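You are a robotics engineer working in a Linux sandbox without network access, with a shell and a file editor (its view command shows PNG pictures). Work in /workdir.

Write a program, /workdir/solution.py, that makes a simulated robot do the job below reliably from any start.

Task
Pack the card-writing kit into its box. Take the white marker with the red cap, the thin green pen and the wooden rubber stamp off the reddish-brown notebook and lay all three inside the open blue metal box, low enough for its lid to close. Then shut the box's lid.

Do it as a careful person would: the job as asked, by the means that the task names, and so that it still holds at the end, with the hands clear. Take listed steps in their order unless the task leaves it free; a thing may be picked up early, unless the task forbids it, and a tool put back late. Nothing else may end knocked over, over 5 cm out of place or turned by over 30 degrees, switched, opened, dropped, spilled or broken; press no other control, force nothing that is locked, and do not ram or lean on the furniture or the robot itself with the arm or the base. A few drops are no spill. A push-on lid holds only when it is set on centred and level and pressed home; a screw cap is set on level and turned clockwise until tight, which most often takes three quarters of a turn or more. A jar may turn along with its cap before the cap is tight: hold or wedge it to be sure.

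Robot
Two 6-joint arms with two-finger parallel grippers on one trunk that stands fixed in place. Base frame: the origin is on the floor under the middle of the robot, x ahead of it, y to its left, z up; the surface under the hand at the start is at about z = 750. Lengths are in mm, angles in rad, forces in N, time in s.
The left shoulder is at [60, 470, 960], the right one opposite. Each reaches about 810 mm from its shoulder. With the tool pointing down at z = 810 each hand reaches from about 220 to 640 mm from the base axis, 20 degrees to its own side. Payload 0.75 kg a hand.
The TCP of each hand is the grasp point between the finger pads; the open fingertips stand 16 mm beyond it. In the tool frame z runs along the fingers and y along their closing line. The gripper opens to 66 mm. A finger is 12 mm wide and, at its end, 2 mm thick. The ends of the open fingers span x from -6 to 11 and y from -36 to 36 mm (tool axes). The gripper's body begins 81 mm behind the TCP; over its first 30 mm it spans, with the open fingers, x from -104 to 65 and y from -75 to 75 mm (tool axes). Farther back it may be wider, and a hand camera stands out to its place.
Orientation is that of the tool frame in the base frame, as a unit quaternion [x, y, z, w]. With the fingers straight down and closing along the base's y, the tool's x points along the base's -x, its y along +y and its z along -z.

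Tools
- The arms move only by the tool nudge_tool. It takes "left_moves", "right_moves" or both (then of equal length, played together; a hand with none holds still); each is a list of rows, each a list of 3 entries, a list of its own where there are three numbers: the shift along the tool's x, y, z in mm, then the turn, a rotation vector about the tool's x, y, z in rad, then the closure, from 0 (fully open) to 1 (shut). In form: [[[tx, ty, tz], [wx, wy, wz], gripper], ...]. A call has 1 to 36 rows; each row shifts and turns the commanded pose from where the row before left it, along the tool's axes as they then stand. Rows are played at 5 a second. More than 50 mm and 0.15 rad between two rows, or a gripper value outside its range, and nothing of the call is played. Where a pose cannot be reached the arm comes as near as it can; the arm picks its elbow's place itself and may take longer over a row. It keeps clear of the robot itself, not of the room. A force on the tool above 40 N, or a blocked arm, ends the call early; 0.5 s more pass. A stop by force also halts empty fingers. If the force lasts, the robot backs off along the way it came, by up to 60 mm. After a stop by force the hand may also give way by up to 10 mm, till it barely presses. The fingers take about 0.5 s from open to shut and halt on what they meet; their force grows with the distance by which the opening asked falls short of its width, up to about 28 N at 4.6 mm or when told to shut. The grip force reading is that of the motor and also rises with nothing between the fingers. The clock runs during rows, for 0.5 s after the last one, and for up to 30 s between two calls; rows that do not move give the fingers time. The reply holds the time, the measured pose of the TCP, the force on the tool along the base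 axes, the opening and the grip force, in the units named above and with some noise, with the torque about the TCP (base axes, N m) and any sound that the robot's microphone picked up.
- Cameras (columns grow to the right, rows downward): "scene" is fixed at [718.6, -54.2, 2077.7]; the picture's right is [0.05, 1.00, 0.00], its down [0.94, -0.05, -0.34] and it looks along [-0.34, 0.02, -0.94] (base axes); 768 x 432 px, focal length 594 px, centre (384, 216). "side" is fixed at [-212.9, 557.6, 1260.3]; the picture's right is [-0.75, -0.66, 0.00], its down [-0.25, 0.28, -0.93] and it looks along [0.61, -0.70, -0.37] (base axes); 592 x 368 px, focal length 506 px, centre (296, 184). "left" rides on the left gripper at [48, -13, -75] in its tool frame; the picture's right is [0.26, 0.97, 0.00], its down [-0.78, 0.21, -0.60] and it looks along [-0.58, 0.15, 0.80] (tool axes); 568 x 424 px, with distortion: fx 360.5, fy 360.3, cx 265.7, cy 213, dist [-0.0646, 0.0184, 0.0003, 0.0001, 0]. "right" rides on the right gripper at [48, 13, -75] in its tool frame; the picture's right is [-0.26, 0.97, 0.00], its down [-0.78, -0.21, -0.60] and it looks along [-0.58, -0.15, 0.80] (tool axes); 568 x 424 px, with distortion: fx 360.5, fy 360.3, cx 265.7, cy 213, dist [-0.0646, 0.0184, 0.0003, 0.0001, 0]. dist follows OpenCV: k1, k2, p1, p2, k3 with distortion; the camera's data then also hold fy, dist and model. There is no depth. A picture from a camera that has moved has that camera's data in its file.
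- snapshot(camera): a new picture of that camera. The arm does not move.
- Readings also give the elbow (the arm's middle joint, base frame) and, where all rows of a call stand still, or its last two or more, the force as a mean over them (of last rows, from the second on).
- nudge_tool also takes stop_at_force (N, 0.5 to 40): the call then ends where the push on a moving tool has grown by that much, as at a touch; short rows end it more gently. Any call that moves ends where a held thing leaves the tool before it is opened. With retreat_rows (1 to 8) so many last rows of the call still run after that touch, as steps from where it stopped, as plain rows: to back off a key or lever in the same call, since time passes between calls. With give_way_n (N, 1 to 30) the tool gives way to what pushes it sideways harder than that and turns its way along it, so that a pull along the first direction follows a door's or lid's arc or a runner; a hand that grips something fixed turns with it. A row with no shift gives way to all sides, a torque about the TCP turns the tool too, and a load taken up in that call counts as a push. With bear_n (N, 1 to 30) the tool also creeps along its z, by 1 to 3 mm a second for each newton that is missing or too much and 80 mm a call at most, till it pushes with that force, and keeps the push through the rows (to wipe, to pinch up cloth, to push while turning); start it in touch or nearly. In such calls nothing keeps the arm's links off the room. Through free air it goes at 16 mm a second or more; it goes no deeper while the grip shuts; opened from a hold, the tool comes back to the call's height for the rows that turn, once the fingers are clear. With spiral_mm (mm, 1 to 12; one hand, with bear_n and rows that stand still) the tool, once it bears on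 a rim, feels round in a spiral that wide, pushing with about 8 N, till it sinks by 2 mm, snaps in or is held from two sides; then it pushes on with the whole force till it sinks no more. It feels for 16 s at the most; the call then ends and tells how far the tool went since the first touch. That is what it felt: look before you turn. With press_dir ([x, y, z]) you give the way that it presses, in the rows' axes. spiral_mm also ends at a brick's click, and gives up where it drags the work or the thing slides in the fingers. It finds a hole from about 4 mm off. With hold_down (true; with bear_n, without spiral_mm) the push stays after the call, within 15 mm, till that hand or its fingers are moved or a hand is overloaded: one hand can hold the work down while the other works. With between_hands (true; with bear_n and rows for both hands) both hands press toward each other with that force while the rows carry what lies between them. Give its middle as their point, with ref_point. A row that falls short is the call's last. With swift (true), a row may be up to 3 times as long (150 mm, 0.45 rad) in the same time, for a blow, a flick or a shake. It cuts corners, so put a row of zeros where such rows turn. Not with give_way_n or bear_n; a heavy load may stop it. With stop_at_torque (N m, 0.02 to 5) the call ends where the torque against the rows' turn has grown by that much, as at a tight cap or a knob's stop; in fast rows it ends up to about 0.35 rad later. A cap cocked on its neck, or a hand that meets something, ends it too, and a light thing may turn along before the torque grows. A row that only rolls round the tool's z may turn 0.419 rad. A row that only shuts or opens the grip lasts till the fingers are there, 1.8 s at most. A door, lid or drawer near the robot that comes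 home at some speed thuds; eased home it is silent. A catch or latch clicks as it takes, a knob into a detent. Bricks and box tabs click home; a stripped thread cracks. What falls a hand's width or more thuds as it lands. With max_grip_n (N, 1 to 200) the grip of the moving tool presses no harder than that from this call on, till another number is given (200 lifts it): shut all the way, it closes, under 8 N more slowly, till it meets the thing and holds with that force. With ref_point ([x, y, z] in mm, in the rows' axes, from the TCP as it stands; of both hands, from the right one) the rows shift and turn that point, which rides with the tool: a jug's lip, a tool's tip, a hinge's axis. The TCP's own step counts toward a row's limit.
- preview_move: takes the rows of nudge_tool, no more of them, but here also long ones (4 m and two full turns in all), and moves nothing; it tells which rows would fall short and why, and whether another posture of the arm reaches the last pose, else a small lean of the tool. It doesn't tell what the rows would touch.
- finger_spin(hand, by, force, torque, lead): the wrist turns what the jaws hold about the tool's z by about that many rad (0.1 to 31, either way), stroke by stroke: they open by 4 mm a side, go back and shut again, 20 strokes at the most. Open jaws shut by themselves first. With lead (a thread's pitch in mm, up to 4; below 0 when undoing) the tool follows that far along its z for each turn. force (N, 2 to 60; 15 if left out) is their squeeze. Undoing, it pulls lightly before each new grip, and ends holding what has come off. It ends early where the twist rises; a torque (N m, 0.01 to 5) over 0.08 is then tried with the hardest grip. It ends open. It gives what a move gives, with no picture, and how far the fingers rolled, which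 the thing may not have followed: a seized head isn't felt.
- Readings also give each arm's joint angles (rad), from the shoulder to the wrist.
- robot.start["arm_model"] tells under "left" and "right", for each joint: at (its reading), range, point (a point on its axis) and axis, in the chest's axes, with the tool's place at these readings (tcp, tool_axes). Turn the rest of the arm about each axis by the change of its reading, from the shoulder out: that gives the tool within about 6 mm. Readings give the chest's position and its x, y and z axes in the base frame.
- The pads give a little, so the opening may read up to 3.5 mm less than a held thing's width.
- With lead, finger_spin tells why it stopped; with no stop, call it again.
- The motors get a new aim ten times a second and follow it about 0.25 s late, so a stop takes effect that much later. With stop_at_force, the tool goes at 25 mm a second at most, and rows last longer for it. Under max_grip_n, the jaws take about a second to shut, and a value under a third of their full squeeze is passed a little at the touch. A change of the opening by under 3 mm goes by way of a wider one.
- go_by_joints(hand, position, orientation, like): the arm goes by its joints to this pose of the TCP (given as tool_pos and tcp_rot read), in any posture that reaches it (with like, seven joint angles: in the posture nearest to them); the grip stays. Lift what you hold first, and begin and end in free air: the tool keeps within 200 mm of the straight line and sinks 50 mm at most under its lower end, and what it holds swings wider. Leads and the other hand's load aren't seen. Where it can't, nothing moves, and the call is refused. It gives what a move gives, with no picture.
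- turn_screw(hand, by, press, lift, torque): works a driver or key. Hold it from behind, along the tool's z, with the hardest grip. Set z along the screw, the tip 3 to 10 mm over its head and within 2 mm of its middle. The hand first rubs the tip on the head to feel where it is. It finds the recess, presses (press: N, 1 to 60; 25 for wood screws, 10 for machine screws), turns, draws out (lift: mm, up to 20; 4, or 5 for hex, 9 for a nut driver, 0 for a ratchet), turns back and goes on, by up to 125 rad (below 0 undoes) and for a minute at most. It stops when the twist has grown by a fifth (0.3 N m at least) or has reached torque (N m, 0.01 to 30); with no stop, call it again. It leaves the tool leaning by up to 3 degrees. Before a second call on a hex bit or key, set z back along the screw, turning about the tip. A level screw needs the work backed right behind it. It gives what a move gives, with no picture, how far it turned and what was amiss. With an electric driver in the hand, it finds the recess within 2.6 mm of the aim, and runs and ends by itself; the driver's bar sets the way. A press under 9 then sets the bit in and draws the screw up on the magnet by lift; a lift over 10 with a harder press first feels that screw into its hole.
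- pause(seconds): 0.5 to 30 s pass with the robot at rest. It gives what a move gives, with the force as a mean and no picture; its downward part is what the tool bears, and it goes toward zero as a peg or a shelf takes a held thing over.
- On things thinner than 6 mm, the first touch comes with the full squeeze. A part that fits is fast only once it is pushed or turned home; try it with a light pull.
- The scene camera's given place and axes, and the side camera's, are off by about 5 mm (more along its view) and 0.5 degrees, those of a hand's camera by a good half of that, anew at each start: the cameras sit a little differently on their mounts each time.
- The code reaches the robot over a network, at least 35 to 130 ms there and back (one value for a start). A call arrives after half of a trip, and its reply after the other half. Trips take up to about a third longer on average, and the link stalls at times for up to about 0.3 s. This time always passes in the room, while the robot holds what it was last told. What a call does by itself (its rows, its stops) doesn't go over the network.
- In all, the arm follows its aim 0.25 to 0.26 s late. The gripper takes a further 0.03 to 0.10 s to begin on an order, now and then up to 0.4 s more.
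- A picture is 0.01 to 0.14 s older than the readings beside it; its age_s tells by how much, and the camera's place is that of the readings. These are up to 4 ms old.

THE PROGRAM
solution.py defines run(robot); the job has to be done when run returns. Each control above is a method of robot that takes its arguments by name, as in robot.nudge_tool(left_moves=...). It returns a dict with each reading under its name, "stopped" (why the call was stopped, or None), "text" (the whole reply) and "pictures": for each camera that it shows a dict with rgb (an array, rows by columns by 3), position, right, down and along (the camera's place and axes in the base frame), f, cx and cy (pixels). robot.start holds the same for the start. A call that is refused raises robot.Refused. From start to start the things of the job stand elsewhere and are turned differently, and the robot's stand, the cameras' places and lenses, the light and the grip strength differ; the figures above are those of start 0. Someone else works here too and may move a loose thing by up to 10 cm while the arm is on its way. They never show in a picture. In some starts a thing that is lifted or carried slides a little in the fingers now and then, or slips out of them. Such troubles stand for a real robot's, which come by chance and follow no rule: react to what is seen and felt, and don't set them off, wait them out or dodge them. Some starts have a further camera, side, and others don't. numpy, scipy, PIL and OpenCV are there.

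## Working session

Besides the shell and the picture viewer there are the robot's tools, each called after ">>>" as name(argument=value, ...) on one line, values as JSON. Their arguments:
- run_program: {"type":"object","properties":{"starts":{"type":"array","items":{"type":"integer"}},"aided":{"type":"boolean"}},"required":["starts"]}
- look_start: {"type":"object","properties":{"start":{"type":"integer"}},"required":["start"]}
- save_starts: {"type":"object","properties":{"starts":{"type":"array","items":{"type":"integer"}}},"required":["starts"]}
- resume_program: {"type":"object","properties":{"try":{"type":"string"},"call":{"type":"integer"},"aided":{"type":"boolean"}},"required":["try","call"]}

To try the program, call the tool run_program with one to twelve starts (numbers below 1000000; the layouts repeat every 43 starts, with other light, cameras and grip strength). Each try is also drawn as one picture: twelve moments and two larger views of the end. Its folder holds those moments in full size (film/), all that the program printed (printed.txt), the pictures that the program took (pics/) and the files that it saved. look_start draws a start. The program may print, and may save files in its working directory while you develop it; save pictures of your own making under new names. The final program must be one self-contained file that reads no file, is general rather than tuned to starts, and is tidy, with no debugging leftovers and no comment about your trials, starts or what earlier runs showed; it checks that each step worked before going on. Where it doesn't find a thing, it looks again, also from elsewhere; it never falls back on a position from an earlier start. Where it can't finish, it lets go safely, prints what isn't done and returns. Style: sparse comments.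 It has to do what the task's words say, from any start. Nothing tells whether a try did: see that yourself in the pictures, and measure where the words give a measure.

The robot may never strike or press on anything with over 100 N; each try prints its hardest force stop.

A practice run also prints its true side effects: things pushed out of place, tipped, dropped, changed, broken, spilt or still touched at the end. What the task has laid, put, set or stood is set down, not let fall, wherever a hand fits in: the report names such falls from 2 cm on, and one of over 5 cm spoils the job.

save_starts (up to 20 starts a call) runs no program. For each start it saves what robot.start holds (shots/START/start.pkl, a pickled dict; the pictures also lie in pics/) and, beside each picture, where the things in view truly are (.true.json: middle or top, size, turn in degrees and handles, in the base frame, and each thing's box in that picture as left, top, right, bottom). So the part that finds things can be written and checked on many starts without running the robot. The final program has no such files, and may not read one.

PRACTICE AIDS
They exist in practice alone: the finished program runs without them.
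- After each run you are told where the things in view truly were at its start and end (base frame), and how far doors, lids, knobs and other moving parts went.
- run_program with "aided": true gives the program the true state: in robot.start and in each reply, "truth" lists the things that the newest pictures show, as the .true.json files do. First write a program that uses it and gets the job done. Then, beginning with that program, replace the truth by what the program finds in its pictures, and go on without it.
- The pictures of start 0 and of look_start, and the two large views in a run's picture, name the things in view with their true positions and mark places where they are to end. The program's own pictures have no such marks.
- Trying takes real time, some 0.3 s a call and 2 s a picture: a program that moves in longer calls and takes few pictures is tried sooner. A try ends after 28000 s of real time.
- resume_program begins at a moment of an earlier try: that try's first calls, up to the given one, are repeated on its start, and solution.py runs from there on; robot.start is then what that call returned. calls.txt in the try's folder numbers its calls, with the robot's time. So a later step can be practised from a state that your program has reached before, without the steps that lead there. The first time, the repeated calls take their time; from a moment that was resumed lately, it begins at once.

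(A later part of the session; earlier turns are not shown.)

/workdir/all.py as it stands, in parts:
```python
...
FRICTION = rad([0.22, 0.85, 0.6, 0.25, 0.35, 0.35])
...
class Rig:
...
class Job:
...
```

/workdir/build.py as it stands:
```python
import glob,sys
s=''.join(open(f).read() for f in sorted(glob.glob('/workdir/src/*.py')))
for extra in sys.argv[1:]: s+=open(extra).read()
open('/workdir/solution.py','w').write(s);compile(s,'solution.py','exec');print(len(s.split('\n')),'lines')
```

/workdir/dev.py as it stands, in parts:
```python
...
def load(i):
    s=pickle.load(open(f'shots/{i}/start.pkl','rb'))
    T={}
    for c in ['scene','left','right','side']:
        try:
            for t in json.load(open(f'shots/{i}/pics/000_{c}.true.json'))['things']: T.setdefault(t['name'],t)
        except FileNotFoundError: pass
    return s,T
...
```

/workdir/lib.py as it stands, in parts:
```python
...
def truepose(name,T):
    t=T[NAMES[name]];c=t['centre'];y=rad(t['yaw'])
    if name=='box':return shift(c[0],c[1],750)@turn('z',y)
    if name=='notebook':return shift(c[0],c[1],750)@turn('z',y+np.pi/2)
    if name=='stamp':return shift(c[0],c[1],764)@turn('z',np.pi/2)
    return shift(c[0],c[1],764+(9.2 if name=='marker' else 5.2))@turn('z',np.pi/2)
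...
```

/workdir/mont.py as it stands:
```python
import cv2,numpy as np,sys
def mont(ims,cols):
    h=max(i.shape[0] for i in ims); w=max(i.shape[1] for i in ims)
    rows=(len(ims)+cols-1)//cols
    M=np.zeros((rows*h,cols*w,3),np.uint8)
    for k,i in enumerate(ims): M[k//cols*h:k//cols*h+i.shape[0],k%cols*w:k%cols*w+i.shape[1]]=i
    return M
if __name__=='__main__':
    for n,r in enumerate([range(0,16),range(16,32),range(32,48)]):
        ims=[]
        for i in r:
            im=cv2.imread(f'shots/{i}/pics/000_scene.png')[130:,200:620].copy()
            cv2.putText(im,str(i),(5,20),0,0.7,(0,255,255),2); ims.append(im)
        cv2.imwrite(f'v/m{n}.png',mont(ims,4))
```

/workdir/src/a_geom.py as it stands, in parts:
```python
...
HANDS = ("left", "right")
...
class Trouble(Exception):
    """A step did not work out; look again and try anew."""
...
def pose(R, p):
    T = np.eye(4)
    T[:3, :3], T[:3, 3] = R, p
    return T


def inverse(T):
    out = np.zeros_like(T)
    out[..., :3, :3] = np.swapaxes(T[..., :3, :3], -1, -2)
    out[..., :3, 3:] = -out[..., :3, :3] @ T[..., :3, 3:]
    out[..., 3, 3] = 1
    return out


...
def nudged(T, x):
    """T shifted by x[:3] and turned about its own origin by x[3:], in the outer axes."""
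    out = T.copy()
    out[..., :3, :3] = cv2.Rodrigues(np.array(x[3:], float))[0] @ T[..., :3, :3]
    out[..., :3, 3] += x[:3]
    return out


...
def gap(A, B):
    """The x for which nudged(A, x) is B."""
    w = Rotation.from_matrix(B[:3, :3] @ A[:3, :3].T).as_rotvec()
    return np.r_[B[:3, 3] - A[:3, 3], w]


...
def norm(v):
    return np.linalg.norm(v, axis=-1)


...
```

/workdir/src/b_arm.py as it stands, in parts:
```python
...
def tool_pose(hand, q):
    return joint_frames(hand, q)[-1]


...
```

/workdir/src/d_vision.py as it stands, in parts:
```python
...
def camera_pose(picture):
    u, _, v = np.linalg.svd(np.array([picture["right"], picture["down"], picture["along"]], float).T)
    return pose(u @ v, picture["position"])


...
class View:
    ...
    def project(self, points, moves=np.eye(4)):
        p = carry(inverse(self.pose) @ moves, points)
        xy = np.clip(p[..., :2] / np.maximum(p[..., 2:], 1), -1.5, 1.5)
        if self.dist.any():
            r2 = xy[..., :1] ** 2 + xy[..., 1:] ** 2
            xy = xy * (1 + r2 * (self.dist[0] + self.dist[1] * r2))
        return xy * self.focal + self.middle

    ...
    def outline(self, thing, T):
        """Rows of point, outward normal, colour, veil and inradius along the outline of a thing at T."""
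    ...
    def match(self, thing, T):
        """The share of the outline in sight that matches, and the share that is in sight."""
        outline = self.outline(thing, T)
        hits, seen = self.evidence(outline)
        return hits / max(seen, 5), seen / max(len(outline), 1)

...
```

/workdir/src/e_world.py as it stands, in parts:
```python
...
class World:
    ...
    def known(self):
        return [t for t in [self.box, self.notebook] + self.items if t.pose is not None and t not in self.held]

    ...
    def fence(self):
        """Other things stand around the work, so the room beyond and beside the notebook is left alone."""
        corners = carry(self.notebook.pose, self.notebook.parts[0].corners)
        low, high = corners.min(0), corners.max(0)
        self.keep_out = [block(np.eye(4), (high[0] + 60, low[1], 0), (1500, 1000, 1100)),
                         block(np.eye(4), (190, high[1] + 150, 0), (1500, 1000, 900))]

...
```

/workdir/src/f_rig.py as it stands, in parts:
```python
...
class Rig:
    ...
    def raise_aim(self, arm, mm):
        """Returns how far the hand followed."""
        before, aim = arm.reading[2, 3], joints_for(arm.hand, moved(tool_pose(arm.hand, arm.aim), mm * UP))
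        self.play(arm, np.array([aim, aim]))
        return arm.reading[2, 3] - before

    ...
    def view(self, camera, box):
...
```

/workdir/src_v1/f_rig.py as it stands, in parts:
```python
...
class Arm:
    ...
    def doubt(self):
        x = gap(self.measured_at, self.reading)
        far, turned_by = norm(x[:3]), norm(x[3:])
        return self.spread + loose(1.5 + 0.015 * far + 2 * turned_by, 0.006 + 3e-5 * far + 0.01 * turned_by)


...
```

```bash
        return (np.concatenate([level[keep] @ rest for rest, _ in item.lying]),
                np.concatenate([costs[keep] + cost for _, cost in item.lying]))

    def spots_on_notebook(self, item):
        x, y, yaw = grid((-40, 0, 40), (-40, 0, 40), range(0, 360, 30))
        level = self.world.notebook.pose @ shift(x, y, BOOK_HEIGHT) @ turn("z", rad(yaw))
        poses = np.concatenate([level @ rest for rest in [item.rests[0]] + [rest for rest, _ in item.lying]])
        balls = placed(poses, item.balls)
        inside = abs(carry(inverse(self.world.notebook.pose), balls[..., :3])[..., :2])
        return poses, np.maximum(inside - BOOK_HALF + 10, 0).max((1, 2)) + self.crowding(item, balls)

    def placing(self, arm, item, grip, spots):
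        poses, costs = spots[0] @ grip.pose, spots[1]
        upright = poses[:, 2, 2] < -0.78
        if not upright.any():
            return Move(-200, None, None, None)
        return self.ranked(arm, poses[upright], costs[upright], (25, 55, 90, 140), grip.width + 10, item, grip.pose)[0]

    def hands_apart(self, giver, grip, takes):
        """The room between the two hands while the taker comes in and the giver goes away."""
        taker = self.rig.other(giver)
        steps = shift(z=-np.array([0, 15, 35]))[:, None]
        holding = placed(grip.pose, hand_balls(giver.hand, grip.width))
        leaving = placed(grip.pose @ steps, hand_balls(giver.hand, grip.width + 16))
        poses = np.array([take.pose for take in takes])
        coming = placed(poses @ steps, hand_balls(taker.hand, opening_for(takes[0])))
        taken = placed(poses, hand_balls(taker.hand, takes[0].width))
        return np.minimum(ball_gap(coming, holding), ball_gap(taken, leaving)).min(0)

    def passing(self, giver, item, grip, onward):
        """Where the hands best meet; onward scores how well each take can then be set down."""
        taker = self.rig.other(giver)
        apart = self.hands_apart(giver, grip, item.takes)
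        worth = {k: min(AMPLE, 1.6 * apart[k] + 6, onward(take) + 4) - self.varied(take.cost)
                 for k, take in enumerate(item.takes) if apart[k] > 2}
        x, y, z, yaw, roll = grid((300, 345, 390), (-50, 0, 50), (880, 930, 980, 1030),
                                  (0, -25, 25, 180, 155, 205), (-55, -42, -30, 30, 42, 55))
        middle = item.balls[:, :3].mean(0)
        places = shift(x, y, z) @ turn("z", rad(yaw)) @ turn("x", rad(roll)) @ shift(*-middle)
        giving = self.comfort(giver, places @ grip.pose @ shift(z=-np.array([0, 70]))[:, None], grip.width + 16, item)
        giving = np.minimum(giving.min(0), self.comfort(giver, places @ grip.pose, grip.width, item, grip.pose))
        costs = self.varied((z - 880) / 40 + abs(x - 360) / 40)
        top = np.argsort(costs - giving)[:150]
        best = Pass(-200, None, None)
        for k in sorted(worth, key=worth.get, reverse=True)[:8]:
            take = item.takes[k]
            poses = places[top] @ take.pose @ shift(z=-np.array([0, 70]))[:, None]
            taking = self.comfort(taker, poses, opening_for(take), item).min(0)
            looks_down = -(poses[0] @ taker.mount)[:, 2, 2]
            score = np.minimum(giving[top], taking) - costs[top] - 8 * (1 - looks_down) + worth[k] - AMPLE + 4
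            if score.max() > best.score:
                best = Pass(score.max(), places[top[score.argmax()]] @ grip.pose, take)
        return best

    def onward(self, arm, item, spots):
        known = {}

        def score(take):
            grip = take._replace(pose=item.regarded(take.pose))
            key = (grip.pose.round(2) + 0.0).tobytes()
            if key not in known:
                known[key] = self.placing(arm, item, grip, spots).score
            return known[key]
        return score

    def delivering(self, arm, item, grip, spots, onward):
        """The score of the best way from this grip into the box, and its pass if it has one."""
        direct = self.placing(arm, item, grip, spots).score
        if direct < AMPLE - PASS_COST - 4:
            meeting = self.passing(arm, item, grip, onward)
            if meeting.score - PASS_COST > direct:
                return meeting.score - PASS_COST, meeting
        return direct, None

    def fetching(self, item):
        """The arm and pick that start the best way into the box."""
        spots, best = self.spots_in_box(item), (-np.inf,)
        for arm in self.rig.arms.values():
            onward = self.onward(self.rig.other(arm), item, spots)
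            for pick in self.picks(arm, item)[:10]:
                if pick.score < -5 - self.whim or 1.5 * pick.score + AMPLE < best[0]:
                    break
                rest = self.delivering(arm, item, item.picks[pick.index], spots, onward)[0]
                if rest > HOPELESS and 1.5 * pick.score + rest > best[0]:
                    best = 1.5 * pick.score + rest, arm, pick
        if len(best) == 1:
            raise Trouble(f"no hand gets the {item.name} into the box")
        return best[1:]

    def lowering(self):
        """The arm and the tool poses that lead the lid down as far as can be reached."""
        angles = np.arange(self.world.lid_angle, rad(12), -rad(7.5))
        x, heading, flip, first, last = grid((-102, -68, 68, 102), range(-120, 121, 30), (0, 180),
                                             (-30, -15, 0, 15), (-15, 0, 15, 30))
        lags = rad(first + np.linspace(0, 1, len(angles))[:, None] * (last - first))
        grips = astride_lid(x, rad(heading), rad(flip), lags)
        lid = [block(np.eye(4), (-123, -LID_REACH, -1), (123, 0, LID_THICK))]
        best = (-np.inf,)
        for arm in self.rig.arms.values():
            balls = hand_balls(arm.hand, FULL_OPEN)
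            balls[FINGER_BALLS:, 3] += 12
            play = block_gap(placed(grips, balls), lid).min(0)
            poses = self.world.box.pose @ lid_frame(angles)[:, None] @ grips[:, play > 7]
            coming = self.comfort(arm, poses[0] @ shift(z=-65), FULL_OPEN)
            there = np.minimum(self.comfort(arm, poses, FULL_OPEN, lid=False), coming)
            there[1:][abs(np.diff(arm.joints(poses), axis=0)).max(2) > 0.6] = -200
            leaving = self.comfort(arm, poses @ shift(z=-50), FULL_OPEN, lid=False)
            score = np.minimum(np.minimum.accumulate(there), leaving)
            score = np.where((score > 8) & (angles < rad(56))[:, None], score - 30 * angles[:, None], -np.inf)
            score += self.varied(np.minimum(play[play > 7], 16))
            if score.max() > best[0]:
                end, k = np.unravel_index(score.argmax(), score.shape)
                best = score.max(), arm, poses[:end + 1, k]
        if len(best) == 1:
            raise Trouble("no hand reaches the lid")
        return best[1:]

    def pressing(self):
        """The arm and the move that bring shut fingers down on the front of the closed lid."""
        x, y, yaw, tilt = grid((-85, -60, 60, 85), (-65, -45, -20), range(0, 360, 30), (0, 20))
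        poses = (self.world.box.pose @ lid_frame(0) @ shift(x, y - 86, LID_THICK) @ turn("z", rad(yaw))
                 @ turn("y", rad(tilt)) @ DOWN @ shift(z=-TIP))
        costs = tilt / 5 + abs(x) / 30 + (y + 65) / 8
        moves = {arm: self.ranked(arm, poses, costs, (25, 60), 0, lid=False)[0] for arm in self.rig.arms.values()}
        arm = max(moves, key=lambda each: moves[each].score)
        if moves[arm].score < 0:
            raise Trouble("no hand reaches the lid")
        return arm, moves[arm]

    def lookouts(self, spot):
        """Arms and poses from which a hand's camera sees the spot from various sides."""
        for yaw in rad([0, 70, -70, 140, -140]):
            back, z = grid((80, 130, 190), (1000, 1050))
            poses = shift(spot[0], spot[1], z) @ turn("z", yaw) @ shift(-back) @ DOWN
            scores = {arm: self.comfort(arm, poses, FULL_OPEN) for arm in self.rig.arms.values()}
            arm = max(scores, key=lambda each: scores[each].max())
            if scores[arm].max() > 15:
                yield arm, poses[scores[arm].argmax()]

    def surroundings(self, arm):
        """How the arm's hand stands, and the other arm as balls."""
        other = self.rig.other(arm)
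        others = other.balls(other.q, other.width)
        if other.load:
            others = np.vstack([others, placed(other.load_pose, other.load.balls)])
        return (max(arm.width, arm.opening), arm.load, arm.grip and arm.grip.pose), others

    def way_out(self, arm):
        """The end of a short straight retreat, or None if the hand stands in the clear."""
        state, others = self.surroundings(arm)
        if self.room(arm, arm.q, *state, others=others) > 30:
            return None
        axial = -arm.pose[:3, 2]
        ways = np.array([axial, (axial + UP) / norm(axial + UP), UP])
        poses = moved(arm.pose, ways[:, None] * np.array([15, 35, 70])[:, None])
        return poses[self.comfort(arm, poses, *state, low=True, others=others).sum(1).argmax(), -1]

    def route(self, arm, goal):
        """A fine joint path to the goal that keeps clear of everything."""
        state, others = self.surroundings(arm)
        start, end = arm.q, arm.joints(goal)
        if leeway(end) < -0.03:
            raise Trouble(f"the {arm.hand} arm doesn't reach there")
        ends = self.room(arm, np.array([start, end]), *state, others=others)

        def through(vias, count):
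            t = np.linspace(0, 1, count)[:, None]
            a, b = vias[..., :1, :], vias[..., 1:, :]
            return (1 - t) ** 3 * start + 3 * t * (1 - t) * ((1 - t) * a + t * b) + t ** 3 * end

        def judge(vias):
            q = through(vias, 36)
            tips = tool_pose(arm.hand, q)[..., :3, 3]
            way = np.concatenate([0 * tips[:, :1, 0], norm(np.diff(tips, axis=1)).cumsum(1)], 1)
            wanted = np.minimum(np.minimum(ends[0] + 0.3 * way, ends[1] + 0.3 * (way[:, -1:] - way)), 35)
            lack = np.maximum(wanted - self.room(arm, q, *state, others=others), 0)
            beyond = np.maximum(-leeway(q) - 0.03, 0).max(1)
            off_table = np.maximum(280 - tips[..., 0], 0).mean(1) * bool(arm.load)
            length = way[:, -1] + 60 * norm(np.diff(q, axis=1)).sum(1)
            return length + 25 * lack.max(1) + 100 * lack.mean(1) + 5000 * beyond + 5 * off_table, lack.max(1)

        best = straight = start + np.outer([1 / 3, 2 / 3], end - start)
        if judge(best[None])[1][0] > 4:
            trials = np.array([straight + [0, -back, -up, 0, up + back, 0]
                               for back in (0, 0.2, 0.5) for up in (0, 0.2, 0.45)])
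            for scale in (0.3, 0.25, 0.2, 0.15, 0.1, 0.07, 0.05, 0.03):
                cost, lack = judge(trials)
                best, short = trials[cost.argmin()], lack[cost.argmin()]
                trials = np.concatenate([best[None], best + RANDOM.normal(0, scale, (40, 2, 6))])
            if short > 22:
                raise Trouble(f"the {arm.hand} arm finds no free way")
        return through(best, 100)[1:]
E
cat > src/h_job.py <<'E'

# ---------------------------------------------------------------- the job

TRIES = 6


class Job:
    def __init__(self, robot):
        self.rig, self.world = Rig(robot), World()
        self.planner = Planner(self.rig, self.world)
        self.arms = list(self.rig.arms.values())
        self.failures = dict.fromkeys(self.world.items + [self.world.box], 0)
        self.subject, self.shut = self.world.box, False

    def travel(self, arm, goal, within=None):
        self.rig.follow(arm, self.planner.route(arm, goal), 26 if arm.load else 36)
        if within:
            self.rig.settle(arm, goal, within)

    def park(self, arm):
        """Wait beside the work, out of the fixed camera's way and with the hand's camera on it."""
        side = SIDE[arm.hand]
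        goal = shift(215, 300 * side, 1070) @ turn("z", -side * rad(55)) @ DOWN
        arm.opening = FULL_OPEN
        if differs(arm.pose, goal, 45, 0.5):
            self.travel(arm, goal)

    def survey(self, radius=200):
        self.world.survey(self.rig.view("scene", self.world.box), radius)

    def check_box(self, planned):
        self.survey()
        if differs(planned, self.world.box.pose, 6, rad(3)):
            raise Trouble("the box has moved")

    def look(self, arm, wanted=()):
        """Take a picture with the hand's camera and learn from it where that hand truly is."""
        view = self.rig.view(arm.hand, self.world.box)
        return view, arm.learn(lambda expected, spread: self.world.align(view, expected, spread, wanted))

    def overview(self):
        for arm in self.arms:
            self.park(arm)
        view = self.rig.view("scene", self.world.box)
        if self.world.box.pose is not None:
            self.world.gauge_lid(view)
        self.world.survey(view, 200)

    def find(self, thing):
        """Look farther afield, and then with the hands' cameras from all sides."""
        if thing.pose is None:
            self.survey(450)
        for arm, goal in self.planner.lookouts(self.world.last_seen.get(thing, (400, 0))):
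            if thing.pose is not None:
                break
            self.park(self.rig.other(arm))
            self.travel(arm, goal)
            self.look(arm, [thing])
        if thing.pose is None:
            raise Trouble(f"the {thing.name} is not to be seen")

    def hold(self, arm, item, grip, way_back):
        """Shut the fingers and check that the item is between them."""
        self.rig.set_opening(arm, 0)
        if abs(arm.width - grip.width + 1.5) > 6:
            self.rig.set_opening(arm, opening_for(grip))
            self.rig.glide(arm, [backed(arm.pose, way_back, 75)])
            raise Trouble(f"the {arm.hand} hand missed the {item.name}")
        x, _, z = (inverse(item.pose @ grip.pose) @ arm.pose)[:3, 3]
        arm.load, arm.grip = item, grip._replace(pose=item.regarded(grip.pose @ shift(x, 0, z)))
        self.world.held.add(item)

    def forget_load(self, arm):
        item, arm.load, arm.grip = arm.load, None, None
        self.world.held.discard(item)
        self.world.last_seen[item] = arm.pose[:3, 3]

    def pick(self, item):
        arm, move = self.planner.fetching(item)
        rig, grip, box = self.rig, item.picks[move.index], self.world.box.pose
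        goal, planned = move.pose, item.pose
        self.park(rig.other(arm))
        arm.opening = opening_for(grip)
        self.travel(arm, backed(goal, move.way, 80))
        self.check_box(box)
        for heights in ((50, 32), (6,)):
            self.look(arm, [item])
            if item.pose is not None and (inverse(planned) @ item.pose)[0, 0] < 0 and isinstance(item, Stamp):
                item.pose = item.pose @ turn("z", np.pi)
            if item.pose is None or differs(planned, item.pose, 14, rad(14)):
                raise Trouble(f"the {item.name} is not where it was")
            goal = item.pose @ grip.pose
            rig.glide(arm, backed(goal, move.way, np.array(heights)), 2.5 if heights[-1] > 10 else None)
        if carry(goal, [(PAD_MIDDLE, 0, TIP)])[0, 2] < self.world.floor_at(item.pose[:3, 3]) + 5:
            rig.feel_down(arm, 14)
        else:
            rig.glide(arm, [goal], 2.5)
        self.hold(arm, item, grip, move.way)
        lifted = backed(arm.pose, UP, 10)
        rig.glide(arm, [lifted, backed(lifted, move.way, 65)])

    def measure_load(self, giver, taker):
        """Find the held item in the picture of the other hand's camera. It may have swung between the pads."""
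        item, pivot, axis = giver.load, giver.pose[:3, 3], giver.pose[:3, 1]
        view, _ = self.look(taker)
        spread = loose(5, rad(2.5)) + block_diag(np.zeros((3, 3)), np.outer(axis, axis) * rad(12) ** 2)
        item.pose = giver.load_pose
        for scale, blur in ((1, 2), (0.3, 1)):
            item.pose = view.climb(view.outline(item, item.pose), pivot, spread * scale, 1000, blur) @ item.pose
        lever = np.eye(6)
        lever[:3, 3:] = np.cross(item.pose[:3, 3] - pivot, np.eye(3))
        view.fit([item], [lever @ spread @ lever.T])
        share, in_sight = view.match(item, item.pose)
        if share > 0.5 and in_sight > 0.15:
            giver.grip = giver.grip._replace(pose=inverse(item.pose) @ giver.pose)
        item.pose = giver.load_pose

    def pass_over(self, giver, meeting):
        rig, item, take = self.rig, giver.load, meeting.take
        taker = rig.other(giver)
        self.park(taker)
        self.travel(giver, meeting.giver_pose)
        self.travel(taker, giver.load_pose @ take.pose @ shift(z=-70))
        for distances in ((55, 32), (0,)):
            self.measure_load(giver, taker)
            if giver.width < 3 or self.planner.hands_apart(giver, giver.grip, [take])[0] < -4:
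                raise Trouble(f"the {item.name} has slipped in the fingers")
            taker.opening = opening_for(take)
            rig.glide(taker, item.pose @ take.pose @ shift(z=-np.array(distances)), 2, 10)
        self.hold(taker, item, take, -taker.pose[:3, 2])
        width, giver.load, giver.grip = giver.grip.width, None, None
        rig.set_opening(giver, width + 16)
        rig.glide(giver, [giver.pose @ shift(z=-70)])
        self.park(giver)
        rig.set_opening(taker, 0)
        return taker

    def set_down(self, arm, spots):
        rig, item, grip, box = self.rig, arm.load, arm.grip, self.world.box.pose
        move = self.planner.placing(arm, item, grip, spots)
        if move.score < HOPELESS:
            raise Trouble(f"the {arm.hand} hand finds no place for the {item.name}")
        self.park(rig.other(arm))
        self.travel(arm, backed(move.pose, move.way, 140))
        self.check_box(box)
        rig.glide(arm, [backed(move.pose, move.way, 80)], 3)
        self.check_box(box)
        above = backed(move.pose, UP, 12)
        rig.glide(arm, [backed(above, move.way, 15), above], speed=8)
        if arm.pose[2, 3] > above[2, 3] + 12:
            raise Trouble(f"the {item.name} is caught on something")
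        rig.feel_down(arm, 22)
        self.forget_load(arm)
        item.pose = item.at_rest(move.pose @ inverse(grip.pose))
        rig.set_opening(arm, grip.width + 10)
        rig.glide(arm, [backed(arm.pose, UP, 20), backed(move.pose, move.way, 90), backed(move.pose, move.way, 140)])
        rig.set_opening(arm, FULL_OPEN)
        self.look(arm, [item])

    def deliver(self, arm):
        item, planner = arm.load, self.planner
        spots = planner.spots_in_box(item)
        onward = planner.onward(self.rig.other(arm), item, spots)
        score, meeting = planner.delivering(arm, item, arm.grip, spots, onward)
        if score < HOPELESS or self.failures[item] >= TRIES:
            self.set_down(arm, planner.spots_on_notebook(item))
            raise Trouble(f"the {item.name} had to be put back")
        if meeting:
            arm = self.pass_over(arm, meeting)
        self.set_down(arm, planner.spots_in_box(item))

    def lower_lid(self):
        """Take the lid's edge between the open fingers and lead it down."""
        arm, poses = self.planner.lowering()
        rig, box = self.rig, self.world.box.pose
        self.travel(arm, poses[0] @ shift(z=-65), 3)
        self.check_box(box)
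        rig.glide(arm, poses[:1], 3, 10)
        rig.glide(arm, poses[1:], speed=10)
        rig.glide(arm, [poses[-1] @ shift(z=-50)], speed=6)
        self.world.lid_angle = 0
        self.world.box.parts = box_parts(0)

    def press_lid(self):
        """Press the lid home and feel that it lies level with the rim."""
        arm, move = self.planner.pressing()
        rig, box = self.rig, self.world.box.pose
        arm.opening = 0
        self.travel(arm, backed(move.pose, move.way, 60))
        self.check_box(box)
        rig.glide(arm, [backed(move.pose, move.way, 20)], 3, 8)
        rig.feel_down(arm, 30)
        proud = arm.pose[2, 3] - move.pose[2, 3]
        rig.glide(arm, [backed(arm.pose, move.way, 60)])
        self.park(arm)
        if proud > 9:
            raise Trouble(f"the lid stands {proud:.0f} mm proud")
        self.shut = True

    def step(self):
        """Do the next part of the job, going by what is seen and felt. False when nothing is left to try."""
        world = self.world
        for arm in self.arms:
            if arm.load:
                self.subject = arm.load
                self.deliver(arm)
                return True
        self.overview()
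        if self.failures[world.box] >= TRIES:
            return False
        self.subject = world.box
        self.find(world.box)
        self.find(world.notebook)
        waiting = [item for item in world.items if not world.packed(item)]
        if not waiting:
            (self.lower_lid if world.lid_angle else self.press_lid)()
            return not self.shut
        waiting = [item for item in waiting if self.failures[item] < TRIES]
        if not waiting or not world.lid_angle:
            return False
        self.subject = item = waiting[0]
        for arm in self.arms:
            self.look(arm)
        self.find(item)
        if not world.packed(item):
            self.pick(item)
        return True

    def recover(self):
        """See what the hands still hold, and draw them back into the clear."""
        self.failures[self.subject] += 1
        self.planner.whim = 2.0 * (self.failures[self.subject] - 1)
        for arm in self.arms:
            if arm.load:
                with suppress(Trouble):
                    self.rig.set_opening(arm, 0)
                if arm.width < 3:
                    arm.load.pose = None
                    self.forget_load(arm)
        for arm in sorted(self.arms, key=lambda each: bool(each.load)):
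            goal = self.planner.way_out(arm)
            if goal is not None:
                with suppress(Trouble):
                    self.rig.glide(arm, [goal], speed=10)

    def undone(self):
        left = [f"the {item.name} is not in the box" for item in self.world.items if not self.world.packed(item)]
        return left + ["the lid is not shut"] * (not self.shut)


def run(robot):
    job = Job(robot)
    for _ in range(60):
        try:
            if not job.step():
                break
        except Trouble as trouble:
            print(f"Trying again: {trouble}.")
            job.recover()
    undone = job.undone()
    print("Not done: " + "; ".join(undone) + "." if undone else "The kit is packed and the lid is shut.")
E
sed -i 's/^from collections import namedtuple/from collections import namedtuple\nfrom contextlib import suppress/' src/a_geom.py
cat > u6.py <<'E'
from lib import *
import sys
for i in range(int(sys.argv[1]),int(sys.argv[2])):
    job,s,T=truejob(i);w=job.world;P=job.planner;t0=time.time()
    for it in w.items: it.pose=w.box.pose@it.lying[0][0]
    try:
        arm,poses=P.lowering();L=inverse(w.box.pose@lid_frame(LID_OPEN))@poses[0]
        out='%s end %3.0f x%4.0f z%s c%3.0f %s -> %s'%(arm.hand[0],105-7.5*(len(poses)-1),L[0,3],L[:3,2],P.comfort(arm,poses,66,lid=False).min(),describe(poses[0]),describe(poses[-1]))
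    except Trouble as e: out=str(e)
    w.lid_angle=0;arm,m=P.pressing()
    print('%2d'%i,out,'| press',arm.hand[0],'%.0f'%m.score,'%.0fs'%(time.time()-t0),flush=True)
E
timeout 550 python3 u6.py 0 43
```

```text
 0 r end  38 x-117 z[ 0.9  0.5 -0.1] c 25 ( 312   31  944) tilt 64 yaw -140 -> ( 309 -130  905) tilt 67 yaw  132 | press r 24 1s
 1 r end  22 x 115 z[-0.9  0.5  0. ] c 26 ( 338 -202  957) tilt 61 yaw  -23 -> ( 335  -13  876) tilt 73 yaw   55 | press l 24 1s
 2 l end  22 x-100 z[0.  1.  0.3] c 25 ( 418   71  955) tiltnan yaw  -70 -> ( 239    6  879) tilt 55 yaw  -70 | press l 24 1s
 3 r end  30 x 118 z[-1.  0.  0.] c 23 ( 579 -163  945) tilt 90 yaw  178 -> ( 406 -157  889) tilt 90 yaw   -2 | press l 24 1s
 4 r end  22 x-117 z[0.9 0.5 0. ] c 26 ( 307 -205  953) tilt 61 yaw  -64 -> ( 492 -198  873) tilt 73 yaw -142 | press r 24 1s
 5 r end  22 x  66 z[0.  1.  0.3] c 26 ( 474 -197  955) tiltnan yaw   81 -> ( 287 -167  879) tilt 55 yaw   81 | press l 24 1s
 6 r end  45 x-117 z[0.9 0.5 0. ] c 26 ( 313   76  953) tilt 61 yaw -152 -> ( 323  -74  920) tilt 66 yaw  139 | press r 24 1s
 7 l end  30 x-115 z[0.9 0.5 0.1] c 26 ( 382   81  949) tilt 60 yaw  -23 -> ( 313  -81  894) tilt 71 yaw  -76 | press r 24 1s
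 8 r end  22 x -78 z[0.5 0.9 0. ] c 26 ( 226 -249  959) tilt 33 yaw  -76 -> ( 417 -229  877) tilt 59 yaw -109 | press r 24 1s
 9 r end  15 x  78 z[-0.5  0.8  0.2] c 26 ( 386 -307  952) tilt 30 yaw -171 -> ( 355 -115  859) tilt 64 yaw -144 | press r 24 1s
10 r end  22 x 100 z[-0.   1.   0.3] c 25 ( 465 -170  955) tiltnan yaw  101 -> ( 278 -206  879) tilt 55 yaw  101 | press l 24 1s
11 r end  22 x -83 z[0.9 0.5 0. ] c 26 ( 230 -148  953) tilt 61 yaw  -55 -> ( 420 -111  875) tilt 79 yaw -137 | press l 24 1s
12 r end  22 x 117 z[-0.9  0.5  0.1] c 25 ( 514 -147  945) tilt 60 yaw  -66 -> ( 342 -224  875) tilt 80 yaw   -8 | press l 24 1s
13 r end  15 x  78 z[-0.5  0.9  0. ] c 26 ( 343 -317  959) tilt 33 yaw  175 -> ( 333 -117  859) tilt 64 yaw -150 | press r 24 1s
14 r end  30 x  74 z[-0.5  0.9  0. ] c 25 ( 325 -281  962) tilt 33 yaw   14 -> ( 253 -102  897) tilt 64 yaw   49 | press r 24 1s
15 r end  38 x-117 z[0.9 0.5 0. ] c 24 ( 319   65  953) tilt 61 yaw -156 -> ( 319  -99  906) tilt 68 yaw  131 | press r 24 1s
16 r end  30 x  81 z[-0.9  0.5  0. ] c 26 ( 267 -225  957) tilt 61 yaw  -30 -> ( 286  -46  893) tilt 70 yaw   46 | press l 24 1s
17 l end  38 x-117 z[ 0.9  0.5 -0. ] c 26 ( 291   86  953) tilt 61 yaw -171 -> ( 248  -72  906) tilt 68 yaw  116 | press r 24 1s
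18 l end  15 x 108 z[-0.5  0.8  0.2] c 26 ( 188 -161  954) tilt 30 yaw  -49 -> ( 336  -32  860) tilt 64 yaw  -22 | press r 24 1s
19 r end  15 x -74 z[ 0.5  0.8 -0.2] c 26 ( 197 -143  952) tilt 41 yaw   90 -> ( 393 -199  860) tilt 64 yaw   47 | press r 24 1s
20 r end  38 x  83 z[-0.9  0.5  0. ] c 26 ( 278 -211  953) tilt 61 yaw  158 -> ( 272  -41  909) tilt 72 yaw -124 | press l 24 1s
21 r end  38 x 118 z[-1.  0.  0.] c 24 ( 344 -146  950) tilt 90 yaw -105 -> ( 385    9  903) tilt 90 yaw   75 | press l 23 1s
22 r end  30 x-118 z[1. 0. 0.] c 26 ( 301 -301  941) tilt 90 yaw -179 -> ( 463 -248  889) tilt 90 yaw   18 | press r 24 1s
23 r end  38 x-117 z[0.9 0.5 0. ] c 26 ( 290   49  953) tilt 61 yaw -159 -> ( 282 -115  906) tilt 68 yaw  128 | press r 24 1s
24 r end  22 x  78 z[-0.5  0.9  0. ] c 26 ( 313 -267  959) tilt 33 yaw  175 -> ( 303  -75  877) tilt 59 yaw -152 | press r 24 1s
25 l end  22 x-108 z[0.5 0.8 0.2] c 26 ( 480  109  954) tilt 30 yaw  -64 -> ( 309   26  879) tilt 60 yaw  -89 | press l 24 1s
26 r end  22 x  78 z[-0.5  0.8  0.2] c 26 ( 350 -245  952) tilt 30 yaw -160 -> ( 285  -69  877) tilt 60 yaw -135 | press l 24 1s
27 r end  52 x-117 z[ 0.9  0.5 -0.1] c 26 ( 220   59  944) tilt 64 yaw -121 -> ( 261  -65  930) tilt 62 yaw  164 | press r 24 1s
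28 r end  38 x -83 z[0.9 0.5 0. ] c 26 ( 269  -11  953) tilt 61 yaw -168 -> ( 234 -177  909) tilt 72 yaw  114 | press r 24 1s
29 r end  15 x -78 z[0.5 0.8 0.2] c 26 ( 189 -163  952) tilt 30 yaw  -96 -> ( 382 -183  859) tilt 64 yaw -123 | press r 24 1s
30 r end  15 x -74 z[ 0.5  0.8 -0.2] c 26 ( 170 -153  952) tilt 41 yaw   91 -> ( 367 -205  860) tilt 64 yaw   48 | press r 24 1s
31 r end  15 x -78 z[0.5 0.8 0.2] c 26 ( 194 -232  952) tilt 30 yaw -100 -> ( 385 -265  859) tilt 64 yaw -127 | press r 24 1s
32 l end  30 x-115 z[0.9 0.5 0.1] c 26 ( 357  134  949) tilt 60 yaw  -18 -> ( 302  -34  894) tilt 71 yaw  -71 | press r 24 1s
33 r end  22 x  78 z[-0.5  0.9  0. ] c 26 ( 320 -241  959) tilt 33 yaw -174 -> ( 274  -54  877) tilt 59 yaw -141 | press l 24 1s
34 r end  30 x  78 z[-0.5  0.9  0. ] c 26 ( 289 -228  959) tilt 33 yaw  176 -> ( 276  -46  895) tilt 54 yaw -153 | press l 24 1s
35 r end  15 x -74 z[ 0.5  0.8 -0.2] c 26 ( 210  -77  952) tilt 41 yaw   83 -> ( 397 -156  860) tilt 64 yaw   40 | press r 24 1s
36 r end  22 x-115 z[0.9 0.5 0.1] c 26 ( 262 -222  949) tilt 60 yaw   92 -> ( 454 -216  876) tilt 80 yaw   34 | press r 24 1s
37 r end  30 x 112 z[-0.5  0.9  0. ] c 26 ( 361 -204  959) tilt 33 yaw -175 -> ( 320  -27  895) tilt 54 yaw -144 | press l 24 1s
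38 r end  15 x -78 z[0.5 0.8 0.2] c 26 ( 183 -197  952) tilt 30 yaw  -95 -> ( 377 -214  859) tilt 64 yaw -122 | press r 24 1s
39 r end  22 x  78 z[-0.5  0.9  0. ] c 26 ( 322 -293  959) tilt 33 yaw -179 -> ( 292 -104  877) tilt 59 yaw -146 | press r 24 1s
40 l end  38 x-117 z[0.9 0.5 0. ] c 26 ( 285   84  953) tilt 61 yaw -169 -> ( 248  -76  906) tilt 68 yaw  118 | press r 24 1s
41 r end  15 x -99 z[0.  1.  0.3] c 26 ( 212    4  955) tiltnan yaw   17 -> ( 269 -184  860) tilt 60 yaw   17 | press r 24 1s
42 r end  30 x 115 z[-0.9  0.5  0. ] c 26 ( 268 -194  957) tilt 61 yaw  -28 -> ( 280  -15  893) tilt 70 yaw   48 | press l 24 1s/workdir/lib.py:33: RuntimeWarning: invalid value encountered in arccos
  return '(%4.0f %4.0f %4.0f) tilt%3.0f yaw%5.0f'%(*T[:3,3],np.degrees(np.arccos(-z[2])),np.degrees(np.arctan2(x[1],x[0])))
```

```bash
cd /workdir; cat > devtail.py <<'E'


# ---- development only
import pickle, time, traceback, faulthandler
np.set_printoptions(precision=1, suppress=True, linewidth=220)
_LOG = open('log.txt', 'w'); _S = {'t': 0.0, 'n': 0, 'calls': 0, 'truth': {}, 'shots': [], 'dump': lambda: None}
def say(*a): print('%5.1f c%d' % (_S['t'], _S['calls']), *a, file=_LOG, flush=True)
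def six(x): return np.r_[x[:3], np.degrees(x[3:])]
def desc(T):
    if T is None: return 'None'
    return '(%.0f %.0f %.0f) tilt%.0f yaw%.0f' % (*T[:3, 3], np.degrees(np.arccos(np.clip(abs(T[2, 2]), 0, 1))), np.degrees(np.arctan2(-T[1, 0], -T[0, 0])))
class Spy:
    def __init__(s, robot): s.r = robot; s.start = robot.start; s.Refused = robot.Refused
    def __getattr__(s, name):
        def call(**k):
            r = getattr(s.r, name)(**k); _S['calls'] += 1
            _S['t'] = r.get('time', _S['t'])
            extra = [l for l in r['text'].split('\n') if l and not l.startswith(('left', 'right', 'chest', 'time', 'stops so far', 'truth'))]
            if name != 'snapshot':
                _S['last'] = r
                if extra or r['stopped']: say('   TEXT', r['stopped'], extra)
            else: _S['pic'] = (k['camera'], r['pictures'][k['camera']])
            if r.get('truth') and name == 'snapshot':
                tr = r['truth']; tr = tr['things'] if isinstance(tr, dict) and 'things' in tr else tr
                _S['truth'] = {t['name']: t for t in tr}
            return r
        return call
def wrap(cls, name, before=None, after=None):
    f = getattr(cls, name)
    def g(self, *a, **k):
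        if before: before(self, *a, **k)
        out = f(self, *a, **k)
        if after: after(self, out, *a, **k)
        return out
    setattr(cls, name, g)
def keep(view, things, tag):
    im = view.rgb[..., ::-1].astype(np.uint8).copy()
    for t in things:
        if t.pose is None: continue
        for u, v in view.project(view.outline(t, t.pose)[:, :3]):
            if abs(u) < 3000 and abs(v) < 3000: cv2.circle(im, (int(u * 16), int(v * 16)), 12 if tag == 'scene' else 22, (0, 255, 255), -1, cv2.LINE_AA, 4)
    cv2.putText(im, 'c%d %s' % (_S['calls'], tag), (105 if tag == 'scene' else 5, 18), 0, .6, (255, 0, 255), 2)
    cv2.imwrite('o%03d_%s.jpg' % (_S['calls'], tag), im)
def _state(job):
    return dict(calls=_S['calls'], poses={t.name: t.pose for t in [job.world.box, job.world.notebook] + job.world.items}, held=[t.name for t in job.world.held], lid=job.world.lid_angle,
                last_seen={t.name: p for t, p in job.world.last_seen.items()}, keep_out=job.world.keep_out,
                arms={h: dict(vars(a), doubt=a.doubt.copy(), load=a.load and a.load.name, grip=a.grip and tuple(a.grip)) for h, a in job.rig.arms.items()})
def _view(self, out, *a): _S['view'] = out; _S['pre'] = _state(_S['job'])
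wrap(Rig, 'view', after=_view)
wrap(Job, '__init__', before=lambda job, robot: _S.update(job=job), after=lambda job, out, robot: say('mounts', *[a.mount[:3, 3] - (inverse(a.reading) @ camera_pose(robot.start['pictures'][a.hand]))[:3, 3] for a in job.arms]))
def _shot(kind):
    pic = dict(_S['pic'][1]); pic['rgb'] = cv2.imencode('.png', pic['rgb'])[1]
    _S['shots'].append(dict(_S['pre'], kind=kind, camera=_S['pic'][0], pic=pic, truth=_S['truth'], post=_state(_S['job'])))
def _look(job, out, arm, wanted=()):
    v = _S['view']; _shot('look'); pre = _S['pre']['arms'][arm.hand]['bias']
    was = nudged(tool_pose(arm.hand, arm.q + pre[:6]), pre[6:])
    say('look', arm.hand, out[1], desc(arm.pose), 'innov', six(gap(was, arm.pose)), 'dq', np.degrees(arm.bias[:6]), 'c', six(arm.bias[6:]), ' '.join('%s %.2f/%.2f' % (t.name[0], *v.match(t, t.pose)) for t in job.world.known()))
    for t in wanted: say('     ', t.name, desc(t.pose))
    keep(v, job.world.known(), arm.hand)
wrap(Job, 'look', None, _look)
_N = {'cash box': 'b', 'cash box lid': 'l', 'notebook': 'n', 'marker pen': 'm', 'pen': 'p', 'rubber stamp': 's'}
def _survey(w, out, v, *a, **k):
    _shot('survey')
    say('survey lid %.0f' % np.degrees(w.lid_angle), ' | '.join('%s %s %.2f/%.2f' % (t.name[0], desc(t.pose), *v.match(t, t.pose)) for t in w.known()))
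    if _S['truth']: say('   truth', ' | '.join('%s (%.0f %.0f %.0f) %s' % (s, *_S['truth'][n]['centre'], _S['truth'][n].get('yaw')) for n, s in _N.items() if n in _S['truth']))
    keep(v, w.known(), 'scene')
wrap(World, 'survey', None, _survey)
def _ml0(job, giver, taker): _S['was'] = giver.load_pose
def _ml(job, out, giver, taker):
    it = giver.load; x = gap(_S['was'], it.pose); R = taker.pose[:3, :3].T
    say('load', it.name, 'moved in taker axes', R @ x[:3], np.degrees(R @ x[3:]), '%.2f/%.2f' % _S['view'].match(it, it.pose)); keep(_S['view'], [it] + job.world.known(), taker.hand); _S['shots'][-1].update(kind='load', post=_state(job))
wrap(Job, 'measure_load', _ml0, _ml)
def _follow(rig, out, arm, path, speed): say('   follow', arm.hand[0], desc(arm.pose), 'miss', six(gap(tool_pose(arm.hand, path[-1]), arm.reading)), 'w', arm.width, 'F', _S['last'][arm.hand + '_force'])
wrap(Rig, 'follow', after=_follow)
wrap(Rig, 'raise_aim', after=lambda rig, out, arm, o: say('   step %.1f' % o, arm.pose[:3, 3], 'F', _S['last'][arm.hand + '_force']))
wrap(Rig, 'set_opening', after=lambda rig, out, arm, o: say('   opening', arm.hand[0], o, arm.width, _S['last'][arm.hand + '_gripper_force']))
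def _fetch(p, out, item):
    arm, pick = out; say('PLAN', item.name, arm.hand, 'pick %.0f' % pick.score, desc(pick.pose))
wrap(Planner, 'fetching', after=_fetch)
wrap(Planner, 'lowering', after=lambda p, out: say('PLAN lid', out[0].hand, len(out[1]), desc(out[1][0]), desc(out[1][-1])))
wrap(Planner, 'pressing', after=lambda p, out: say('PLAN press', out[0].hand, desc(out[1].pose)))
wrap(Job, 'pass_over', before=lambda job, arm, m: say('PASS', arm.hand, '%.0f' % m.score, desc(m.giver_pose)))
wrap(Job, 'set_down', before=lambda job, arm, s: say('SET_DOWN', arm.hand))
wrap(Job, 'hold', after=lambda job, out, arm, item, grip, w: say('HOLD', arm.hand, 'off', six(gap(np.eye(4), inverse(item.pose @ grip.pose) @ arm.pose))))
wrap(Job, 'forget_load', before=lambda job, arm: say('LET GO', desc(arm.load_pose)))
_ti = Trouble.__init__
def _trouble(self, *a): say('TROUBLE', *a); Exception.__init__(self, *a)
Trouble.__init__ = _trouble
_run = run
def run(robot):
    t0 = time.time(); faulthandler.dump_traceback_later(3600, exit=True, file=_LOG)
    try: _run(Spy(robot))
    except Exception: say(traceback.format_exc()); print(traceback.format_exc()[-600:])
    finally:
        faulthandler.cancel_dump_traceback_later(); pickle.dump(_S["shots"], open('shots.pkl', 'wb')); print('sim %.0f s, real %.0f s, cpu %.0f s, %d calls' % (_S['t'], time.time() - t0, time.process_time(), _S['calls']))
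E
cat > mock.py <<'E'
# logic smoke test: ideal arms, no vision
from lib import *
import sys
class Mock:
    class Refused(Exception): pass
    def __init__(s,start):
        s.start=start;s.T={h:pose(Rotation.from_quat(start[h+'_tcp_rot']).as_matrix(),start[h+'_tool_pos']) for h in HANDS};s.w={h:66. for h in HANDS};s.n=0;s.rows=0
    def nudge_tool(s,**k):
        (key,rows),=k.items();h=key.split('_')[0];s.n+=1;s.rows+=len(rows);assert 1<=len(rows)<=36
        for t,w,c in rows:
            assert norm(np.array(t))<=50 and norm(np.array(w))<=.15,(t,w)
            s.T[h]=s.T[h]@pose(cv2.Rodrigues(np.array(w,float))[0],t);s.w[h]=66*(1-c)
        r={'stopped':None,'text':''}
        for g in HANDS:
            r[g+'_tcp_rot']=Rotation.from_matrix(s.T[g][:3,:3]).as_quat();r[g+'_tool_pos']=s.T[g][:3,3].copy();r[g+'_grip_width']=max(s.w[g],s.width.get(g,0))
        return r
    width={}
FRICTION[:]=1e-6
def hold(f):
    def g(job,arm,item,grip,way): job.rig.robot.width[arm.hand]=grip.width-2;return f(job,arm,item,grip,way)
    return g
Job.hold=hold(Job.hold);Job.look=lambda *a,**k:(None,True);World.survey=World.gauge_lid=Rig.view=lambda *a,**k:None
def ml(job,giver,taker): giver.load.pose=giver.load_pose
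Job.measure_load=ml
Rig.feel_down=lambda rig,arm,most:rig.raise_aim(arm,-most/2-1)
init=Job.__init__
for i in map(int,sys.argv[1:]):
    s,T=dev.load(i)
    def ji(job,robot):
        init(job,robot);w=job.world
        for t in [w.box,w.notebook]+w.items:t.pose=truepose(t.name,T)
        w.fence()
    Job.__init__=ji;m=Mock(s);t0=time.time();run(m);print(i,m.n,'calls',m.rows,'rows %.0f s'%(time.time()-t0),flush=True)
E
timeout 550 python3 mock.py 1 3 22 27 21
```

```text
The kit is packed and the lid is shut.
1 87 calls 1003 rows 27 s
The kit is packed and the lid is shut.
3 74 calls 803 rows 19 s
The kit is packed and the lid is shut.
22 82 calls 870 rows 30 s
The kit is packed and the lid is shut.
27 84 calls 962 rows 30 s
The kit is packed and the lid is shut.
21 75 calls 806 rows 24 s
```

```bash
cd /workdir; python3 build.py devtail.py
```

```text
1559 lines
```

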